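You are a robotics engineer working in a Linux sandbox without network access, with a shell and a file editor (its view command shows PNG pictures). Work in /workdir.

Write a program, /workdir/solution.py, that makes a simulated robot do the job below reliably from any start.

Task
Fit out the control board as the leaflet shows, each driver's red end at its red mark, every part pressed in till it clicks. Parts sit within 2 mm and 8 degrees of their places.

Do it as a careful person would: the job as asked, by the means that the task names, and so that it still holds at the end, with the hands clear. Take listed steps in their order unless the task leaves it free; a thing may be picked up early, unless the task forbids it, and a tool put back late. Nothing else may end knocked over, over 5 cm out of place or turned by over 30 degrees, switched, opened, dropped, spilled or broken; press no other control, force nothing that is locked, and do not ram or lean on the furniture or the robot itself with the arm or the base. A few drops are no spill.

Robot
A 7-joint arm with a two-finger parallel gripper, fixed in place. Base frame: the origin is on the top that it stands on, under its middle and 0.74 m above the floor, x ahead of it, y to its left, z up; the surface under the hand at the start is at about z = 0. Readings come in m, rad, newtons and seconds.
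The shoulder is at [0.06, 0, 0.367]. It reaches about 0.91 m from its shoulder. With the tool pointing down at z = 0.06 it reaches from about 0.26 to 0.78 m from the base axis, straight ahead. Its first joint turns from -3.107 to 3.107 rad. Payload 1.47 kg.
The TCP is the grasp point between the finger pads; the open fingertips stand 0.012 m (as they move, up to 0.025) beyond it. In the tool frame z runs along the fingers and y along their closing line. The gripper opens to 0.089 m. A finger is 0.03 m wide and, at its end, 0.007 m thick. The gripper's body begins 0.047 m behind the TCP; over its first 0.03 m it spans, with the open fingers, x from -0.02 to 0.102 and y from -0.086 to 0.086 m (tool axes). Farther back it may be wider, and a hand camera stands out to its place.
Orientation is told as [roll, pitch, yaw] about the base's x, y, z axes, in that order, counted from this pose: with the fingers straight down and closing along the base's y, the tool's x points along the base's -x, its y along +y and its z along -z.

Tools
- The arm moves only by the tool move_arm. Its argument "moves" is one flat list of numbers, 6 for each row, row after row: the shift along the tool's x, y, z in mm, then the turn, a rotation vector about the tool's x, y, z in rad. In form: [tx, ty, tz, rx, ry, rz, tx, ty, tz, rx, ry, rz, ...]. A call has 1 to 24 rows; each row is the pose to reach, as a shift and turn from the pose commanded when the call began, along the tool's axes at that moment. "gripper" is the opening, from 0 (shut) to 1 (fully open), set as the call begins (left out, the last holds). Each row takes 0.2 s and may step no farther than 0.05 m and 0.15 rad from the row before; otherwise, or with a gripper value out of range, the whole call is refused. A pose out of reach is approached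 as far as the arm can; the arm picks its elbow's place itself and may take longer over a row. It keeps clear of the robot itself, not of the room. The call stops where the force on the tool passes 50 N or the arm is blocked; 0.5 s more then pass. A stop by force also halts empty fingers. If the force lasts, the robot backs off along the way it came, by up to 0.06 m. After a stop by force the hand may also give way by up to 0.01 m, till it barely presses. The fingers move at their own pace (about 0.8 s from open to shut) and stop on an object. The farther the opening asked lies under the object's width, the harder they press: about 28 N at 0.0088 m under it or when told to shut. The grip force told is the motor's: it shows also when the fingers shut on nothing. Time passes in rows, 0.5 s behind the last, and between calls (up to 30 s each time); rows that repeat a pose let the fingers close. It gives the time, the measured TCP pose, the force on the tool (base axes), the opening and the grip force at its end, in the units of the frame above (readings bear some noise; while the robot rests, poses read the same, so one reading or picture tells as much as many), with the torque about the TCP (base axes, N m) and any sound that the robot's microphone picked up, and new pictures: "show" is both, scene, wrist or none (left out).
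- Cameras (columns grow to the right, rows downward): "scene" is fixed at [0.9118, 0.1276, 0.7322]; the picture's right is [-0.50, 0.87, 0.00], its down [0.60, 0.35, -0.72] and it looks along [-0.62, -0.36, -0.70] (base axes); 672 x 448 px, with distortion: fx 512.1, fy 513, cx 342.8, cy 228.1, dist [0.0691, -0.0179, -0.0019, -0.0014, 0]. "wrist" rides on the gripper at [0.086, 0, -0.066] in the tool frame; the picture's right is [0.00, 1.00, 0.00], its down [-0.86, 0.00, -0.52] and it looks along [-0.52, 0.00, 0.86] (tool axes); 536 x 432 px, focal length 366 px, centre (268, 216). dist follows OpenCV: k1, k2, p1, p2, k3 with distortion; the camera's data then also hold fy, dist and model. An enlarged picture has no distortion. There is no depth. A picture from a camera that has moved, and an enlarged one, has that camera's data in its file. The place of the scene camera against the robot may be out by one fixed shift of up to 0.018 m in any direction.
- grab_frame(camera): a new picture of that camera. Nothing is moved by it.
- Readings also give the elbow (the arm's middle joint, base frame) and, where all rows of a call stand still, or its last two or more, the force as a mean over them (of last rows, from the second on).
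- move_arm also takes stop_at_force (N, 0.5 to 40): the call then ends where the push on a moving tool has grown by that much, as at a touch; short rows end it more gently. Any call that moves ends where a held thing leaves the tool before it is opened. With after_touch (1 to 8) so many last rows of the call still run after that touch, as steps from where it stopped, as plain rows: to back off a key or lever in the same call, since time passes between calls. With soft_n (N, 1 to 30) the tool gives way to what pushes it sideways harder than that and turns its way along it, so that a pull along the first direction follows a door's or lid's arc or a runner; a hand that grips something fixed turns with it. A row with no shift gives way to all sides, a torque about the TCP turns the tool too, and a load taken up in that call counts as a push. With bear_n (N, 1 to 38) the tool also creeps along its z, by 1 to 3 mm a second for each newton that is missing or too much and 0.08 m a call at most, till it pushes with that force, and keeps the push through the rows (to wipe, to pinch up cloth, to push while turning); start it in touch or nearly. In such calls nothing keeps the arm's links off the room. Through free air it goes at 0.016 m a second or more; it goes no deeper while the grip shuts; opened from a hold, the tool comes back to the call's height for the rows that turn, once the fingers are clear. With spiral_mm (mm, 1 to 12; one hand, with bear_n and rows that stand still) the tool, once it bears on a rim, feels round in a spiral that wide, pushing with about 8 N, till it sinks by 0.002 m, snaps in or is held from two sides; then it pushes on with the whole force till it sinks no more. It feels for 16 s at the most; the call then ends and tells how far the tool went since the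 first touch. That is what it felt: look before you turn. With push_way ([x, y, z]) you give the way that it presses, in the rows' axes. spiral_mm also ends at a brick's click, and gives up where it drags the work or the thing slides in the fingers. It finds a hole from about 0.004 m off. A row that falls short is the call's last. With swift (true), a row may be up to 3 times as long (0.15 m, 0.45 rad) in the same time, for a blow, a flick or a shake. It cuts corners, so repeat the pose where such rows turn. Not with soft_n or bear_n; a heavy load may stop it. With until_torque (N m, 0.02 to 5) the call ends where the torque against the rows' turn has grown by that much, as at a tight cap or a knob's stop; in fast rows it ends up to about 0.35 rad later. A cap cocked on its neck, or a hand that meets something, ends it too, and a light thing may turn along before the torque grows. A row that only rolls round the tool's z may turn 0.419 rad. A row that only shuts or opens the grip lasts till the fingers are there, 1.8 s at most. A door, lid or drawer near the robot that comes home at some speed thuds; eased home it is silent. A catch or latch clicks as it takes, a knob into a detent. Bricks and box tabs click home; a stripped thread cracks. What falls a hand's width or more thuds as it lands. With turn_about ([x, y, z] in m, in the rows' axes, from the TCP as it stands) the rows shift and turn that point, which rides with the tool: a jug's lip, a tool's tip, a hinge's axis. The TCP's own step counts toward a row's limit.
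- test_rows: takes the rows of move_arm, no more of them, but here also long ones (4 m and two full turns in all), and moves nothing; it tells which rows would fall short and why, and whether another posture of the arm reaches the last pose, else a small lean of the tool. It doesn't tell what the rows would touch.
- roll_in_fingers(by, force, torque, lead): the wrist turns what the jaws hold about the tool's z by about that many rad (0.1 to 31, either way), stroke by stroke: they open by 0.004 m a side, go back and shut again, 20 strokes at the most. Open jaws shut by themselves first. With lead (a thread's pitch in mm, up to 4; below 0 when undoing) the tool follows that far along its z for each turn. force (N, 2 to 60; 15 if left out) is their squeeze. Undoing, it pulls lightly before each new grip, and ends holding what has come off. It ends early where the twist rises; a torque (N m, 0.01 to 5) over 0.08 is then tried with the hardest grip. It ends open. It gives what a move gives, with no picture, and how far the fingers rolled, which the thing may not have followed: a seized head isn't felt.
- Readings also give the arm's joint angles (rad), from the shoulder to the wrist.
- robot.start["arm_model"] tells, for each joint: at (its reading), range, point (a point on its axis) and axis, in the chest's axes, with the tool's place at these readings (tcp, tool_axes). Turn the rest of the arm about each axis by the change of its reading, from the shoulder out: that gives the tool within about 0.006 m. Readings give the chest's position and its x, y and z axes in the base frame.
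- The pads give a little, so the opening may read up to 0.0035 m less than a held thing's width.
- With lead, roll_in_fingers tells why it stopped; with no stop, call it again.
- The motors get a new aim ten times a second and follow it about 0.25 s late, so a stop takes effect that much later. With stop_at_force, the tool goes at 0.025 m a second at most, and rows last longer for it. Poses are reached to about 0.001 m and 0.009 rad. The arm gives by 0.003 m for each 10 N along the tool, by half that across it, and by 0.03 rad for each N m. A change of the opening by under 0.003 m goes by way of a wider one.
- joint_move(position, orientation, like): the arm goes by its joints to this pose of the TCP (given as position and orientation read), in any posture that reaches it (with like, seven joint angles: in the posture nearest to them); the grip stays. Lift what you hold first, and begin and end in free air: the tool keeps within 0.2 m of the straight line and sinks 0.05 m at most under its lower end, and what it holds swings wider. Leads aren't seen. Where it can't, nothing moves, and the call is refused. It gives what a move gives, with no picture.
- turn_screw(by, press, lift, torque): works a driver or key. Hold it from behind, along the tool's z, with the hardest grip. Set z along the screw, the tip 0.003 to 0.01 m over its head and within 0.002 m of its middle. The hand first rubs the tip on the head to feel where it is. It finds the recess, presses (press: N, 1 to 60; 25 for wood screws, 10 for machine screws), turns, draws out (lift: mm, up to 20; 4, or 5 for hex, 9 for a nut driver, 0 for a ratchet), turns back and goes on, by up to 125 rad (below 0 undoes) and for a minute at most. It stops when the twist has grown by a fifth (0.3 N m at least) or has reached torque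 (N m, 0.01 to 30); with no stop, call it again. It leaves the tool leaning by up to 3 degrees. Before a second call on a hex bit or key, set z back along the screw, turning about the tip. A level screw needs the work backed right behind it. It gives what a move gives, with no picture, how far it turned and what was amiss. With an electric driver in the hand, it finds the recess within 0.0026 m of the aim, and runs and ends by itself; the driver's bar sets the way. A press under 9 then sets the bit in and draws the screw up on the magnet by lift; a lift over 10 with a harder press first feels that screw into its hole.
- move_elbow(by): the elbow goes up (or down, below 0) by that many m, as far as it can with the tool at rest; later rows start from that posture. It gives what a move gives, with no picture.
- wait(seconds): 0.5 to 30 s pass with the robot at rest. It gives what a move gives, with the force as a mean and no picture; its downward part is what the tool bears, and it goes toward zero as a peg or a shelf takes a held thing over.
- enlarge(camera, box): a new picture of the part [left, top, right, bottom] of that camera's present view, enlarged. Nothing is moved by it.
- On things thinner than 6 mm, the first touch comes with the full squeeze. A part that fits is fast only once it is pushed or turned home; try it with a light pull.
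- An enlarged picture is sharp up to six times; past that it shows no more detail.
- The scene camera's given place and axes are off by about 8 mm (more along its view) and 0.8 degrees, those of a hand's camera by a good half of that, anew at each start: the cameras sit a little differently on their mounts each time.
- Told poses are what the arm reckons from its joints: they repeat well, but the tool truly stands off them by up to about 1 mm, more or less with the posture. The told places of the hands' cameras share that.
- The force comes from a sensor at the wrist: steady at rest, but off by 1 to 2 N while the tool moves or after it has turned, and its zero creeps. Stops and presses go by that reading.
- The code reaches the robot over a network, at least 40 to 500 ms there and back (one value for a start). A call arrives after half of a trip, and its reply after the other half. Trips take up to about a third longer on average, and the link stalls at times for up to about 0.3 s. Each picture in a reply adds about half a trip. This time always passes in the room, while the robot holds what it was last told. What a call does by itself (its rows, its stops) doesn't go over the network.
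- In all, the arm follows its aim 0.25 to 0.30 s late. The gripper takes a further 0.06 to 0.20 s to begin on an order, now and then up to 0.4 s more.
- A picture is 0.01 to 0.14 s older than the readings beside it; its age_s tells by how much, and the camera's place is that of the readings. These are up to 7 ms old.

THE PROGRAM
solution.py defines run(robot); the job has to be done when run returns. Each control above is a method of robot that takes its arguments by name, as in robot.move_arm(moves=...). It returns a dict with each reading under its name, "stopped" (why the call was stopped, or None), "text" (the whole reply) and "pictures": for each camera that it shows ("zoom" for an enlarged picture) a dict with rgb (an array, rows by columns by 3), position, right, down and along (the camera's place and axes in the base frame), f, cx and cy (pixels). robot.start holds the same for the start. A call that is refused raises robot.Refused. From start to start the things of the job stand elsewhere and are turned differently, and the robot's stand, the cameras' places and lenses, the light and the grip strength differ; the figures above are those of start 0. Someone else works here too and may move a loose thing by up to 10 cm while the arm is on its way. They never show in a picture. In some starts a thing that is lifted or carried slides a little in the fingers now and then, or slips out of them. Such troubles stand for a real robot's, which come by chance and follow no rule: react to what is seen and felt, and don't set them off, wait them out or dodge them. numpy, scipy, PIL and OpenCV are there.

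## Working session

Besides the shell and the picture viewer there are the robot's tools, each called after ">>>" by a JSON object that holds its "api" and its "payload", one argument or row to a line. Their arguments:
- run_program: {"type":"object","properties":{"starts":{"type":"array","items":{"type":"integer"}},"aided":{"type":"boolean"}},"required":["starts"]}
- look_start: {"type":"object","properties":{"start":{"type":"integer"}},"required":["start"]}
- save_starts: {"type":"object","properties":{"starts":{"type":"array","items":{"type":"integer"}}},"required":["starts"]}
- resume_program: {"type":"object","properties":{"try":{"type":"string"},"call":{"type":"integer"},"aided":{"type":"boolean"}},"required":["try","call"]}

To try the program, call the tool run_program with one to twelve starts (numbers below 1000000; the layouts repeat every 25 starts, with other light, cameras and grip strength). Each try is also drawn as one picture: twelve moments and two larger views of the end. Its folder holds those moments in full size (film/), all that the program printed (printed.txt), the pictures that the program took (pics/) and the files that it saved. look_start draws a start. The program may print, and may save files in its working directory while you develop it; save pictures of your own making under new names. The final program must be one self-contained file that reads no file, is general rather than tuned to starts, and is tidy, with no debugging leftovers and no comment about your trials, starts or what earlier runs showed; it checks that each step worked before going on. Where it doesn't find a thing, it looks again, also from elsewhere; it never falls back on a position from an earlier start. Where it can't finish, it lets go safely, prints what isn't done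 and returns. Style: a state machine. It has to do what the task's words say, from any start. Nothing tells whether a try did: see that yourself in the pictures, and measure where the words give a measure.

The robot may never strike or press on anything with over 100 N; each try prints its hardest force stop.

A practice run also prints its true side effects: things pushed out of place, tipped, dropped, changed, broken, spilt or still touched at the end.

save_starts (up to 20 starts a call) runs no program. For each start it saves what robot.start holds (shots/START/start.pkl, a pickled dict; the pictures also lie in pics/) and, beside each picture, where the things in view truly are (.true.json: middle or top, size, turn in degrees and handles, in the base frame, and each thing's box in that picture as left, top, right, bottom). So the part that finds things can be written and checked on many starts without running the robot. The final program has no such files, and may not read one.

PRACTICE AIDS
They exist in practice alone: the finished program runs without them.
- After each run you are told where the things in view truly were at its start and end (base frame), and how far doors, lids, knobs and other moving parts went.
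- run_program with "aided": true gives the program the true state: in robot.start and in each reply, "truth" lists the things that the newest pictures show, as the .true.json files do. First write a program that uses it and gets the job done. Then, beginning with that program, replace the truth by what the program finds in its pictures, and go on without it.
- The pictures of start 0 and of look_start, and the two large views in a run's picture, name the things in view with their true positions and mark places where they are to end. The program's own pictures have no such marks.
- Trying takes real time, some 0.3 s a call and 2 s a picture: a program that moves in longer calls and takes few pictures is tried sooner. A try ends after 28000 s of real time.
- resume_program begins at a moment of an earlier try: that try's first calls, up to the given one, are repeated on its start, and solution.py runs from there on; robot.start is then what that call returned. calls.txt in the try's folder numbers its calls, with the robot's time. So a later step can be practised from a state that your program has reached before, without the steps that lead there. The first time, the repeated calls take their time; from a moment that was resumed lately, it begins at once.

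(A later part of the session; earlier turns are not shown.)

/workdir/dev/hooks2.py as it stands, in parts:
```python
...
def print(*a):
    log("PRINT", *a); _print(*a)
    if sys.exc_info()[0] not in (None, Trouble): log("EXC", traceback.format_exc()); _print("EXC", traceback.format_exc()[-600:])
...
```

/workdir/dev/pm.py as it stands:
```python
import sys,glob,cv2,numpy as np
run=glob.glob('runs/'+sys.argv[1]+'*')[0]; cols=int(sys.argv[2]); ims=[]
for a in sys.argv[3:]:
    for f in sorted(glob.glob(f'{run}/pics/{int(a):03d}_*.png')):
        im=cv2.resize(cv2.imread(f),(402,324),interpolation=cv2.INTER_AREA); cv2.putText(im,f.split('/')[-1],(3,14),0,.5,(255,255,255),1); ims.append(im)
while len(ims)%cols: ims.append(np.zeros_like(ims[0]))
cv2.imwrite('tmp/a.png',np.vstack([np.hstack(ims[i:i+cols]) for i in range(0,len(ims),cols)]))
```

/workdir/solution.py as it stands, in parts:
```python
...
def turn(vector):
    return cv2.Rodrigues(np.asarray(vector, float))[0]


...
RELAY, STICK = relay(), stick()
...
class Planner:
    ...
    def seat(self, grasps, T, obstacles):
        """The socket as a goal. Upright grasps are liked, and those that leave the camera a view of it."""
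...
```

View /workdir/runs/047_start127/film.png

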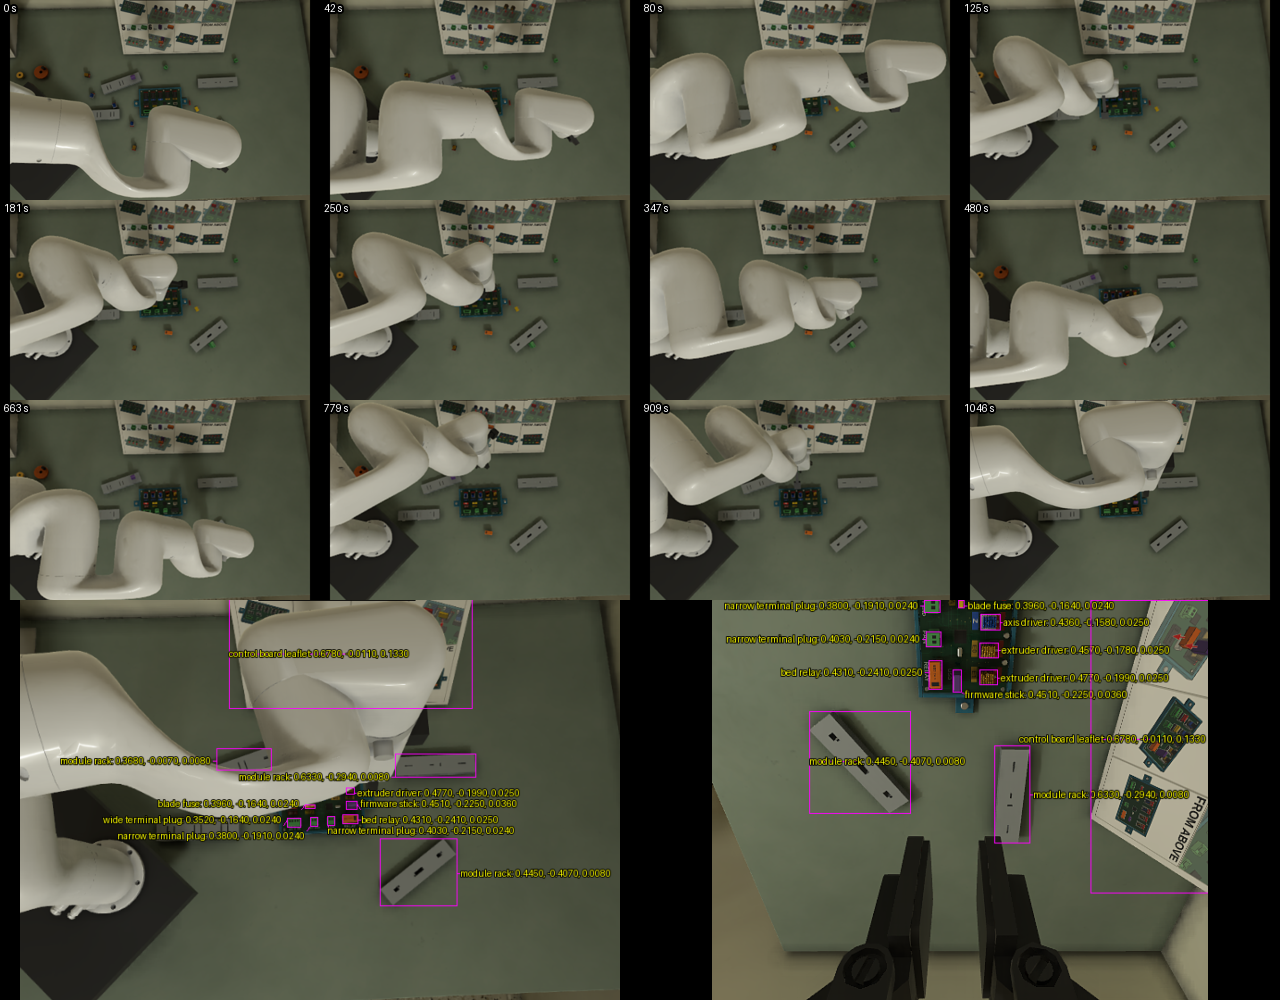

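```bash
cd /workdir && cmp solution.py dev/final_v3.py && python3 dev/pm.py 047_start127 2 $(ls runs/047_start127/pics | grep wrist.png | sort -n | tail -2 | cut -d_ -f1) $(ls runs/047_start127/pics | grep zoom.png | sort -n | tail -12 | cut -d_ -f1 | sed -n '2p;4p;8p;12p')
```

```text
(no output)
```

View /workdir/tmp/a.png

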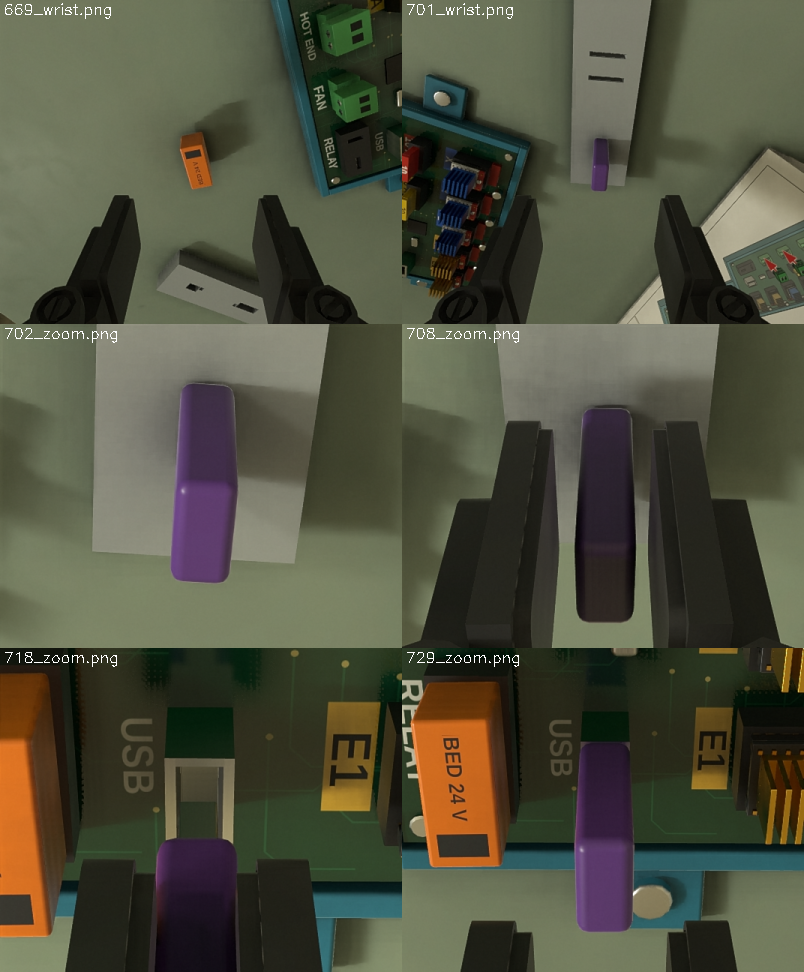

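>>> {"api": "run_program", "payload": {
  "starts": [129,130,131,132,133,134,135,136]
}}

```text
start 129: the program ran to its end; ended at 838 s after 544 calls; force stops 0; side effects: none; picture: runs/048_start129/film.png
truly, at the start (base frame, m): axis driver middle [0.419, 0.396, 0.012], turned -138.0 degrees; extruder driver middle [0.517, 0.32, 0.012], turned 6.0 degrees; axis driver middle [0.406, 0.259, 0.012], turned 106.0 degrees; extruder driver middle [0.74, 0.345, 0.012], turned -170.0 degrees; axis driver middle [0.459, 0.269, 0.012], turned -72.0 degrees; firmware stick middle [0.567, 0.156, 0.027], turned -147.0 degrees; narrow terminal plug middle [0.135, -0.182, 0.01], turned -142.0 degrees; wide terminal plug middle [0.314, 0.047, 0.008], turned 94.0 degrees; narrow terminal plug middle [0.497, 0.042, 0.01], turned -177.0 degrees; blade fuse middle [0.31, 0.112, 0.002], turned 177.0 degrees; bed relay middle [0.285, -0.255, 0.012], turned -100.0 degrees; blade fuse middle [0.38, -0.212, 0.002], turned -89.0 degrees; control board leaflet middle [0.647, -0.031, 0.133], turned -128.0 degrees; module rack middle [0.61, 0.185, 0.008], turned -147.0 degrees; module rack middle [0.308, -0.102, 0.008], turned -135.0 degrees; module rack middle [0.569, 0.315, 0.008], turned -135.0 degrees
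truly, at the end (base frame, m): axis driver middle [0.443, 0.094, 0.025], turned -135.0 degrees; extruder driver middle [0.423, 0.074, 0.025], turned -135.0 degrees; axis driver middle [0.464, 0.115, 0.025], turned -135.0 degrees; extruder driver middle [0.402, 0.053, 0.025], turned -135.0 degrees; axis driver middle [0.484, 0.135, 0.025], turned -135.0 degrees; firmware stick middle [0.376, 0.08, 0.036], turned -134.0 degrees; narrow terminal plug middle [0.386, 0.127, 0.024], turned -135.0 degrees; wide terminal plug middle [0.437, 0.178, 0.024], turned -135.0 degrees; narrow terminal plug middle [0.41, 0.15, 0.024], turned -135.0 degrees; blade fuse middle [0.437, 0.135, 0.024], turned -135.0 degrees; bed relay middle [0.361, 0.099, 0.025], turned -135.0 degrees; blade fuse middle [0.461, 0.159, 0.024], turned -135.0 degrees; control board leaflet middle [0.647, -0.031, 0.133], turned -128.0 degrees; module rack middle [0.223, -0.032, 0.008], turned -135.0 degrees; module rack middle [0.308, -0.102, 0.008], turned -135.0 degrees; module rack middle [0.61, 0.185, 0.008], turned -147.0 degrees
Trouble: the part is no longer between the fingers.
All parts are fitted.

start 130: the program ran to its end; ended at 959 s after 597 calls; force stops 0; side effects: none; picture: runs/048_start130/film.png
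truly, at the start (base frame, m): axis driver middle [0.23, -0.128, 0.012], turned 88.0 degrees; extruder driver middle [0.124, -0.196, 0.012], turned 95.0 degrees; axis driver middle [0.204, -0.313, 0.013], turned -113.0 degrees; extruder driver middle [0.412, -0.221, 0.012], turned -89.0 degrees; axis driver middle [0.37, -0.255, 0.012], turned 179.0 degrees; firmware stick middle [0.29, -0.287, 0.027], turned -90.0 degrees; narrow terminal plug middle [0.06, -0.568, 0.01], turned -137.0 degrees; wide terminal plug middle [0.231, -0.77, 0.01], turned 49.0 degrees; narrow terminal plug middle [0.148, -0.505, 0.01], turned 117.0 degrees; blade fuse middle [0.004, -0.57, 0.002], turned 161.0 degrees; bed relay middle [0.24, -0.655, 0.012], turned -61.0 degrees; blade fuse middle [0.105, -0.447, 0.002], turned -130.0 degrees; module rack middle [0.18, -0.715, 0.008], turned -90.0 degrees; module rack middle [0.18, -0.225, 0.008], turned -90.0 degrees; module rack middle [0.29, -0.705, 0.008], turned -90.0 degrees
truly, at the end (base frame, m): axis driver middle [0.247, -0.47, 0.025], turned -90.0 degrees; extruder driver middle [0.247, -0.528, 0.025], turned -90.0 degrees; axis driver middle [0.247, -0.441, 0.025], turned -90.0 degrees; extruder driver middle [0.247, -0.499, 0.025], turned -90.0 degrees; axis driver middle [0.247, -0.412, 0.025], turned -90.0 degrees; firmware stick middle [0.21, -0.529, 0.036], turned 90.0 degrees; narrow terminal plug middle [0.184, -0.487, 0.024], turned -90.0 degrees; wide terminal plug middle [0.184, -0.415, 0.024], turned -90.0 degrees; narrow terminal plug middle [0.184, -0.454, 0.024], turned -90.0 degrees; blade fuse middle [0.214, -0.447, 0.024], turned -90.0 degrees; bed relay middle [0.185, -0.525, 0.025], turned -90.0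 degrees; blade fuse middle [0.214, -0.412, 0.024], turned -90.0 degrees; control board leaflet middle [0.496, -0.515, 0.133], turned -96.0 degrees; module rack middle [0.18, -0.715, 0.008], turned -90.0 degrees; module rack middle [0.29, -0.705, 0.008], turned -90.0 degrees
Trouble: the part is no longer between the fingers.
Trouble: the arm did not get through (the held thing left the tool; the commanded pose is now the measured one).
All parts are fitted.

start 131: the program ran to its end; ended at 1220 s after 680 calls; force stops 0; side effects: none; picture: runs/048_start131/film.png
truly, at the start (base frame, m): axis driver middle [0.491, 0.323, 0.012], turned 137.0 degrees; extruder driver middle [0.547, 0.227, 0.012], turned -14.0 degrees; axis driver middle [0.491, 0.134, 0.012], turned 106.0 degrees; extruder driver middle [0.72, 0.175, 0.012], turned 33.0 degrees; axis driver middle [0.528, 0.097, 0.012], turned 46.0 degrees; firmware stick middle [0.565, 0.149, 0.027], turned -136.0 degrees; narrow terminal plug middle [0.255, 0.08, 0.007], turned -29.0 degrees; wide terminal plug middle [0.187, -0.156, 0.01], turned -156.0 degrees; narrow terminal plug middle [0.398, -0.052, 0.01], turned -44.0 degrees; blade fuse middle [0.257, -0.325, 0.002], turned -144.0 degrees; bed relay middle [0.137, -0.28, 0.012], turned 68.0 degrees; blade fuse middle [0.175, 0.096, 0.002], turned -142.0 degrees; control board leaflet middle [0.534, -0.183, 0.133], turned -130.0 degrees; module rack middle [0.237, -0.173, 0.008], turned -135.0 degrees
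truly, at the end (base frame, m): axis driver middle [0.373, 0.023, 0.025], turned -135.0 degrees; extruder driver middle [0.352, 0.003, 0.025], turned -135.0 degrees; axis driver middle [0.414, 0.065, 0.025], turned -135.0 degrees; extruder driver middle [0.332, -0.018, 0.025], turned -135.0 degrees; axis driver middle [0.393, 0.044, 0.025], turned -135.0 degrees; firmware stick middle [0.306, 0.009, 0.036], turned 46.0 degrees; narrow terminal plug middle [0.339, 0.08, 0.024], turned -135.0 degrees; wide terminal plug middle [0.367, 0.107, 0.024], turned -135.0 degrees; narrow terminal plug middle [0.316, 0.056, 0.024], turned -135.0 degrees; blade fuse middle [0.367, 0.064, 0.024], turned -135.0 degrees; bed relay middle [0.29, 0.028, 0.025], turned -135.0 degrees; blade fuse middle [0.391, 0.088, 0.024], turned -135.0 degrees; control board leaflet middle [0.534, -0.183, 0.133], turned -130.0 degrees; module rack middle [0.237, -0.173, 0.008], turned -135.0 degrees
Trouble: the arm did not get through (the held thing left the tool; the commanded pose is now the measured one).
Trouble: the part has slipped out of the fingers.
Trouble: the part has slipped out of the fingers.
Trouble: the part is no longer between the fingers.
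All parts are fitted.

start 132: the program ran to its end; ended at 950 s after 526 calls; force stops 0; side effects: none; picture: runs/048_start132/film.png
truly, at the start (base frame, m): axis driver middle [0.254, 0.616, 0.02], turned -93.0 degrees; extruder driver middle [0.061, 0.531, 0.012], turned -118.0 degrees; axis driver middle [0.067, 0.401, 0.012], turned -126.0 degrees; extruder driver middle [0.444, 0.602, 0.012], turned 179.0 degrees; axis driver middle [0.5, 0.589, 0.012], turned 130.0 degrees; firmware stick middle [0.34, 0.513, 0.027], turned -90.0 degrees; narrow terminal plug middle [0.193, 0.435, 0.01], turned -133.0 degrees; wide terminal plug middle [0.439, 0.319, 0.01], turned 147.0 degrees; narrow terminal plug middle [0.227, 0.198, 0.01], turned 133.0 degrees; blade fuse middle [0.419, 0.275, 0.002], turned -167.0 degrees; bed relay middle [0.123, 0.311, 0.012], turned -92.0 degrees; blade fuse middle [0.288, 0.11, 0.002], turned 87.0 degrees; module rack middle [0.251, 0.564, 0.008], turned -93.0 degrees; module rack middle [0.23, 0.085, 0.008], turned -90.0 degrees
truly, at the end (base frame, m): axis driver middle [0.297, 0.359, 0.025], turned -90.0 degrees; extruder driver middle [0.297, 0.301, 0.025], turned -90.0 degrees; axis driver middle [0.297, 0.388, 0.025], turned -90.0 degrees; extruder driver middle [0.297, 0.272, 0.025], turned -90.0 degrees; axis driver middle [0.297, 0.33, 0.025], turned -90.0 degrees; firmware stick middle [0.26, 0.272, 0.036], turned -90.0 degrees; narrow terminal plug middle [0.234, 0.346, 0.024], turned -90.0 degrees; wide terminal plug middle [0.234, 0.385, 0.024], turned -90.0 degrees; narrow terminal plug middle [0.234, 0.313, 0.024], turned -90.0 degrees; blade fuse middle [0.264, 0.354,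 0.024], turned -90.0 degrees; bed relay middle [0.235, 0.275, 0.025], turned -91.0 degrees; blade fuse middle [0.264, 0.388, 0.024], turned -90.0 degrees; module rack middle [0.23, 0.085, 0.008], turned -90.0 degrees; module rack middle [0.34, 0.095, 0.008], turned -90.0 degrees; control board leaflet middle [0.572, 0.333, 0.133], turned -91.0 degrees
Trouble: the part has slipped out of the fingers.
All parts are fitted.

start 133: the program ran to its end; ended at 980 s after 558 calls; force stops 0; side effects: none; picture: runs/048_start133/film.png
truly, at the start (base frame, m): axis driver middle [0.401, 0.492, 0.012], turned -105.0 degrees; extruder driver middle [0.314, 0.452, 0.012], turned 104.0 degrees; axis driver middle [0.323, 0.416, 0.012], turned 63.0 degrees; extruder driver middle [0.357, 0.465, 0.012], turned 89.0 degrees; axis driver middle [0.415, 0.368, 0.02], turned -90.0 degrees; firmware stick middle [0.415, 0.316, 0.027], turned -90.0 degrees; narrow terminal plug middle [0.433, 0.083, 0.01], turned 104.0 degrees; wide terminal plug middle [0.204, -0.134, 0.01], turned 57.0 degrees; narrow terminal plug middle [0.151, 0.076, 0.01], turned 63.0 degrees; blade fuse middle [0.431, -0.03, 0.002], turned -38.0 degrees; bed relay middle [0.433, 0.201, 0.012], turned 103.0 degrees; blade fuse middle [0.419, 0.246, 0.002], turned -24.0 degrees; control board leaflet middle [0.565, 0.259, 0.133], turned -91.0 degrees; module rack middle [0.415, 0.368, 0.008], turned -90.0 degrees; module rack middle [0.23, 0.475, 0.008], turned -90.0 degrees
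truly, at the end (base frame, m): axis driver middle [0.297, 0.23, 0.025], turned -90.0 degrees; extruder driver middle [0.297, 0.201, 0.025], turned -90.0 degrees; axis driver middle [0.297, 0.288, 0.025], turned -90.0 degrees; extruder driver middle [0.297, 0.172, 0.025], turned -90.0 degrees; axis driver middle [0.297, 0.259, 0.025], turned -90.0 degrees; firmware stick middle [0.26, 0.172, 0.036], turned 91.0 degrees; narrow terminal plug middle [0.233, 0.213, 0.024], turned -90.0 degrees; wide terminal plug middle [0.234, 0.285, 0.024], turned -90.0 degrees; narrow terminal plug middle [0.234, 0.246, 0.024], turned -90.0 degrees; blade fuse middle [0.264, 0.254, 0.024], turned -90.0 degrees; bed relay middle [0.235, 0.175, 0.025], turned -90.0 degrees; blade fuse middle [0.264, 0.289, 0.024], turned -90.0 degrees; control board leaflet middle [0.565, 0.259, 0.133], turned -91.0 degrees; module rack middle [0.416, 0.368, 0.008], turned -90.0 degrees; module rack middle [0.34, -0.005, 0.008], turned -90.0 degrees; module rack middle [0.23, -0.015, 0.008], turned -90.0 degrees
All parts are fitted.

start 134: the program ran to its end; ended at 947 s after 574 calls; force stops 0; side effects: none; picture: runs/048_start134/film.png
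truly, at the start (base frame, m): axis driver middle [0.605, 0.372, 0.012], turned -149.0 degrees; extruder driver middle [0.513, 0.185, 0.012], turned 19.0 degrees; axis driver middle [0.435, 0.246, 0.01], turned -28.0 degrees; extruder driver middle [0.652, 0.265, 0.012], turned -162.0 degrees; axis driver middle [0.625, 0.14, 0.012], turned -157.0 degrees; firmware stick middle [0.642, 0.029, 0.027], turned -137.0 degrees; narrow terminal plug middle [0.364, -0.061, 0.008], turned -60.0 degrees; wide terminal plug middle [0.426, -0.098, 0.01], turned 116.0 degrees; blade fuse middle [0.534, 0.112, 0.002], turned -3.0 degrees; bed relay middle [0.227, -0.283, 0.012], turned -55.0 degrees; blade fuse middle [0.42, -0.161, 0.002], turned -42.0 degrees; control board leaflet middle [0.649, -0.159, 0.133], turned -135.0 degrees; module rack middle [0.308, -0.173, 0.008], turned -135.0 degrees; module rack middle [0.223, -0.103, 0.008], turned -135.0 degrees; module rack middle [0.68, 0.065, 0.008], turned -137.0 degrees
truly, at the end (base frame, m): axis driver middle [0.443, 0.023, 0.025], turned -135.0 degrees; extruder driver middle [0.423, 0.003, 0.025], turned -135.0 degrees; axis driver middle [0.464, 0.044, 0.025], turned -135.0 degrees; extruder driver middle [0.402, -0.018, 0.025], turned -135.0 degrees; axis driver middle [0.484, 0.064, 0.025], turned -135.0 degrees; firmware stick middle [0.376, 0.009, 0.036], turned -135.0 degrees; narrow terminal plug middle [0.41, 0.08, 0.024], turned -135.0 degrees; wide terminal plug middle [0.437, 0.107, 0.024], turned -135.0 degrees; narrow terminal plug middle [0.386, 0.056, 0.024], turned -135.0 degrees; blade fuse middle [0.437, 0.064, 0.024], turned -135.0 degrees; bed relay middle [0.361, 0.028, 0.025], turned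 -135.0 degrees; blade fuse middle [0.462, 0.088, 0.024], turned -135.0 degrees; module rack middle [0.308, -0.173, 0.008], turned -135.0 degrees; module rack middle [0.223, -0.103, 0.008], turned -135.0 degrees; control board leaflet middle [0.649, -0.159, 0.133], turned -135.0 degrees
All parts are fitted.

start 135: the program ran to its end; ended at 1023 s after 649 calls; force stops 0; side effects: none; picture: runs/048_start135/film.png
truly, at the start (base frame, m): axis driver middle [0.231, 0.004, 0.02], turned -68.0 degrees; extruder driver middle [0.251, -0.044, 0.02], turned 112.0 degrees; axis driver middle [0.484, 0.08, 0.012], turned 177.0 degrees; extruder driver middle [0.49, 0.179, 0.012], turned -130.0 degrees; axis driver middle [0.457, 0.143, 0.012], turned 56.0 degrees; firmware stick middle [0.443, 0.037, 0.027], turned -45.0 degrees; narrow terminal plug middle [0.755, -0.348, 0.01], turned -124.0 degrees; wide terminal plug middle [0.666, -0.159, 0.01], turned 34.0 degrees; narrow terminal plug middle [0.431, -0.394, 0.01], turned 33.0 degrees; blade fuse middle [0.397, -0.161, 0.002], turned 133.0 degrees; bed relay middle [0.558, -0.056, 0.015], turned 116.0 degrees; blade fuse middle [0.644, -0.115, 0.002], turned 137.0 degrees; module rack middle [0.251, -0.044, 0.008], turned -68.0 degrees
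truly, at the end (base frame, m): axis driver middle [0.542, -0.122, 0.025], turned -45.0 degrees; extruder driver middle [0.583, -0.163, 0.025], turned -45.0 degrees; axis driver middle [0.501, -0.081, 0.025], turned -45.0 degrees; extruder driver middle [0.563, -0.143, 0.025], turned -45.0 degrees; axis driver middle [0.522, -0.102, 0.025], turned -45.0 degrees; firmware stick middle [0.557, -0.19, 0.036], turned 135.0 degrees; narrow terminal plug middle [0.51, -0.179, 0.024], turned -44.0 degrees; wide terminal plug middle [0.459, -0.128, 0.024], turned -45.0 degrees; narrow terminal plug middle [0.486, -0.156, 0.024], turned -44.0 degrees; blade fuse middle [0.503, -0.129, 0.024], turned -45.0 degrees; bed relay middle [0.537, -0.205, 0.025], turned -45.0 degrees; blade fuse middle [0.478, -0.105, 0.024], turned 135.0 degrees; control board leaflet middle [0.752, -0.015, 0.133], turned -36.0 degrees; module rack middle [0.668, -0.343, 0.008], turned -45.0 degrees; module rack middle [0.739, -0.258, 0.008], turned -45.0 degrees
Trouble: the arm did not get through (the held thing left the tool; the commanded pose is now the measured one).
Trouble: the part is no longer between the fingers.
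All parts are fitted.

start 136: the program ran to its end; ended at 1274 s after 622 calls; force stops 0; side effects: none; picture: runs/048_start136/film.png
truly, at the start (base frame, m): axis driver middle [0.227, 0.23, 0.012], turned -147.0 degrees; extruder driver middle [0.219, -0.115, 0.012], turned -153.0 degrees; axis driver middle [0.267, -0.047, 0.012], turned 78.0 degrees; extruder driver middle [0.283, 0.152, 0.012], turned 44.0 degrees; axis driver middle [0.248, 0.133, 0.012], turned 93.0 degrees; firmware stick middle [0.28, 0.029, 0.027], turned -47.0 degrees; narrow terminal plug middle [0.56, -0.31, 0.01], turned 149.0 degrees; wide terminal plug middle [0.296, -0.207, 0.01], turned 126.0 degrees; narrow terminal plug middle [0.498, -0.237, 0.01], turned -91.0 degrees; blade fuse middle [0.519, -0.182, 0.002], turned -162.0 degrees; bed relay middle [0.374, -0.467, 0.012], turned -123.0 degrees; blade fuse middle [0.655, -0.393, 0.002], turned -66.0 degrees; module rack middle [0.527, -0.343, 0.008], turned -45.0 degrees; module rack middle [0.598, -0.258, 0.008], turned -45.0 degrees
truly, at the end (base frame, m): axis driver middle [0.401, -0.122, 0.025], turned -45.0 degrees; extruder driver middle [0.421, -0.143, 0.025], turned -45.0 degrees; axis driver middle [0.36, -0.081, 0.025], turned -45.0 degrees; extruder driver middle [0.442, -0.163, 0.025], turned -45.0 degrees; axis driver middle [0.38, -0.102, 0.025], turned -45.0 degrees; firmware stick middle [0.416, -0.19, 0.036], turned -43.0 degrees; narrow terminal plug middle [0.368, -0.179, 0.024], turned -45.0 degrees; wide terminal plug middle [0.317, -0.128, 0.024], turned -45.0 degrees; narrow terminal plug middle [0.345, -0.156, 0.024], turned -45.0 degrees; blade fuse middle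 [0.361, -0.129, 0.024], turned 135.0 degrees; bed relay middle [0.396, -0.205, 0.025], turned -45.0 degrees; blade fuse middle [0.337, -0.105, 0.024], turned -45.0 degrees; control board leaflet middle [0.624, -0.02, 0.133], turned -58.0 degrees; module rack middle [0.527, -0.343, 0.008], turned -45.0 degrees; module rack middle [0.598, -0.258, 0.008], turned -45.0 degrees
Trouble: the arm did not get through (the held thing left the tool; the commanded pose is now the measured one).
All parts are fitted.
```

```bash
cd /workdir && cmp solution.py dev/final_v3.py && cmp solution.py runs/048_start136/solution.py && export OMP_NUM_THREADS=1 OPENBLAS_NUM_THREADS=1 && python3 - <<'E'
import numpy as np, cv2, glob
# true end middles (mm) in socket order X Y Z E0 E1 20A 10A HOT FAN 24V RELAY USB, and the board's turn
D={128:(-90,[(297,288),(297,259),(297,230),(297,201),(297,172),(264,254),(264,289),(233,246),(233,213),(234,285),(235,175),(260,172)]),
127:(-45,[None,None,(436,-158),(457,-178),(477,-199),(396,-164),None,(380,-191),(403,-215),(352,-164),(431,-241),(451,-225)]),
129:(-135,[(484,135),(464,115),(443,94),(423,74),(402,53),(437,135),(461,159),(410,150),(386,127),(437,178),(361,99),(376,80)]),
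130:(-90,[(247,-412),(247,-441),(247,-470),(247,-499),(247,-528),(214,-447),(214,-412),(184,-454),(184,-487),(184,-415),(185,-525),(210,-529)]),
131:(-135,[(414,65),(393,44),(373,23),(352,3),(332,-18),(367,64),(391,88),(339,80),(316,56),(367,107),(290,28),(306,9)]),
132:(-90,[(297,388),(297,359),(297,330),(297,301),(297,272),(264,354),(264,388),(234,346),(234,313),(234,385),(235,275),(260,272)]),
133:(-90,[(297,288),(297,259),(297,230),(297,201),(297,172),(264,254),(264,289),(234,246),(233,213),(234,285),(235,175),(260,172)]),
134:(-135,[(484,64),(464,44),(443,23),(423,3),(402,-18),(437,64),(462,88),(410,80),(386,56),(437,107),(361,28),(376,9)]),
135:(-45,[(501,-81),(522,-102),(542,-122),(563,-143),(583,-163),(503,-129),(478,-105),(486,-156),(510,-179),(459,-128),(537,-205),(557,-190)]),
136:(-45,[(360,-81),(380,-102),(401,-122),(421,-143),(442,-163),(361,-129),(337,-105),(345,-156),(368,-179),(317,-128),(396,-205),(416,-190)])}
import solution as S
L=np.array([s.seat[:2,3] for s in S.SOCKETS])
for k,(a,P) in sorted(D.items()):
    i=[n for n,p in enumerate(P) if p]; R=S.turn(S.EZ*a*S.DEG)[:2,:2]
    r=np.array([P[n] for n in i])-L[i]@R.T; r-=np.median(r,0); print(k,len(i),'worst %.1f mm'%np.linalg.norm(r,axis=1).max())
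ims=[]
for k in sorted(D):
    f=glob.glob(f'runs/04[78]_start{k}')[0]; fs=sorted(glob.glob(f+'/film/*'))
    im=cv2.imread(f+'/film.png')[600:1000,712:1208][:200]; im=cv2.resize(im,None,fx=1.05,fy=1.05); cv2.putText(im,str(k),(3,200),0,.7,(255,255,255),2); ims.append(im)
print(fs[-4:])
ims+= [0*ims[0]]*2
cv2.imwrite('tmp/a.png',np.vstack([np.hstack(ims[i:i+3]) for i in range(0,12,3)]))
E
```

```text
127 9 worst 0.7 mm
128 12 worst 1.0 mm
129 12 worst 0.7 mm
130 12 worst 1.0 mm
131 12 worst 0.9 mm
132 12 worst 0.0 mm
133 12 worst 1.0 mm
134 12 worst 1.1 mm
135 12 worst 1.1 mm
136 12 worst 0.5 mm
['runs/048_start136/film/08_827s.png', 'runs/048_start136/film/09_968s.png', 'runs/048_start136/film/10_1134s.png', 'runs/048_start136/film/11_1274s.png']
```

View /workdir/tmp/a.png

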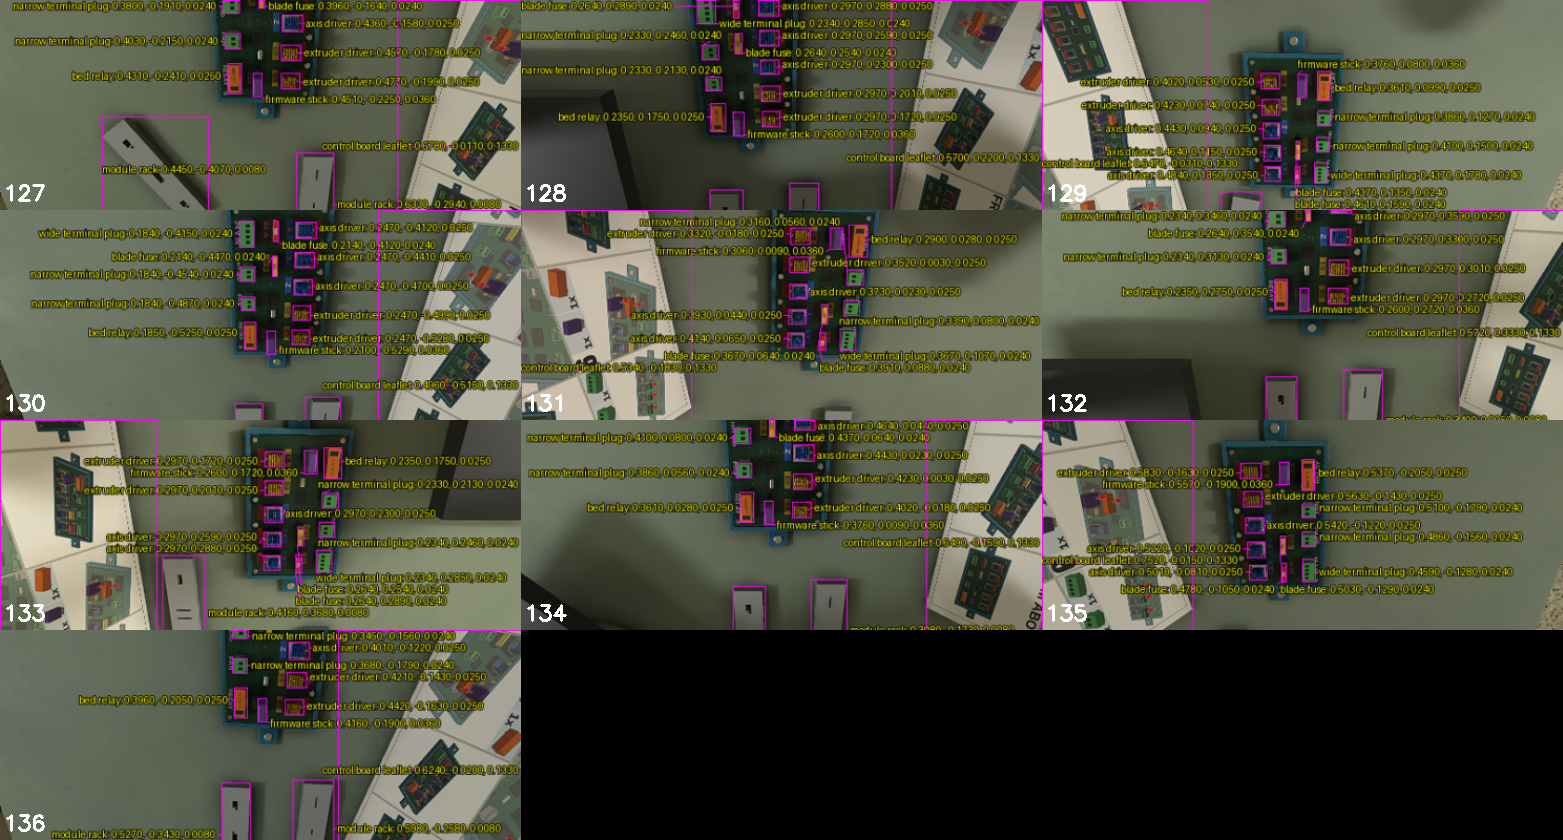

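View /workdir/runs/048_start131/film.png

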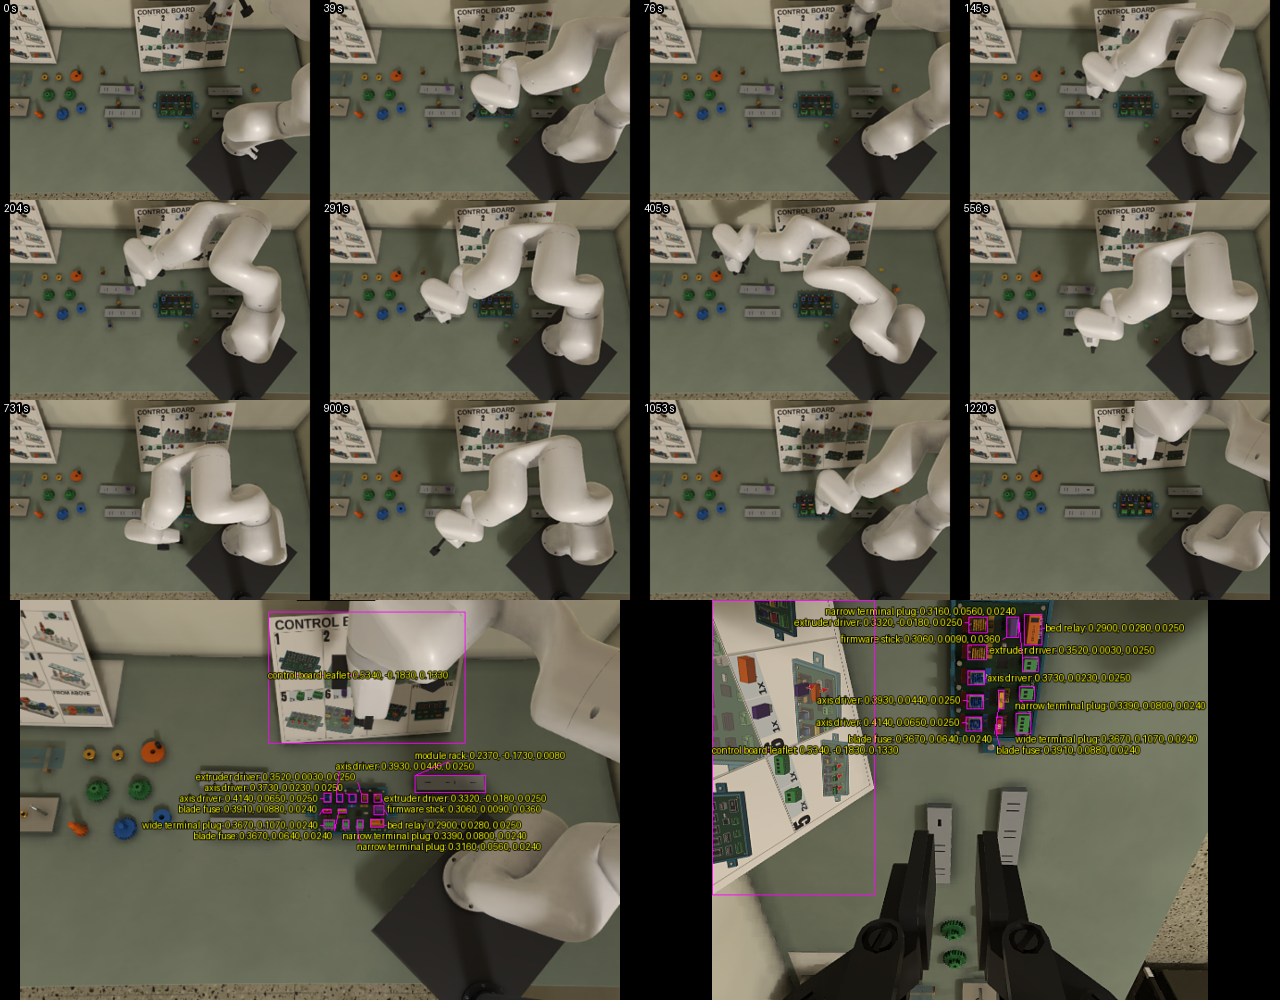

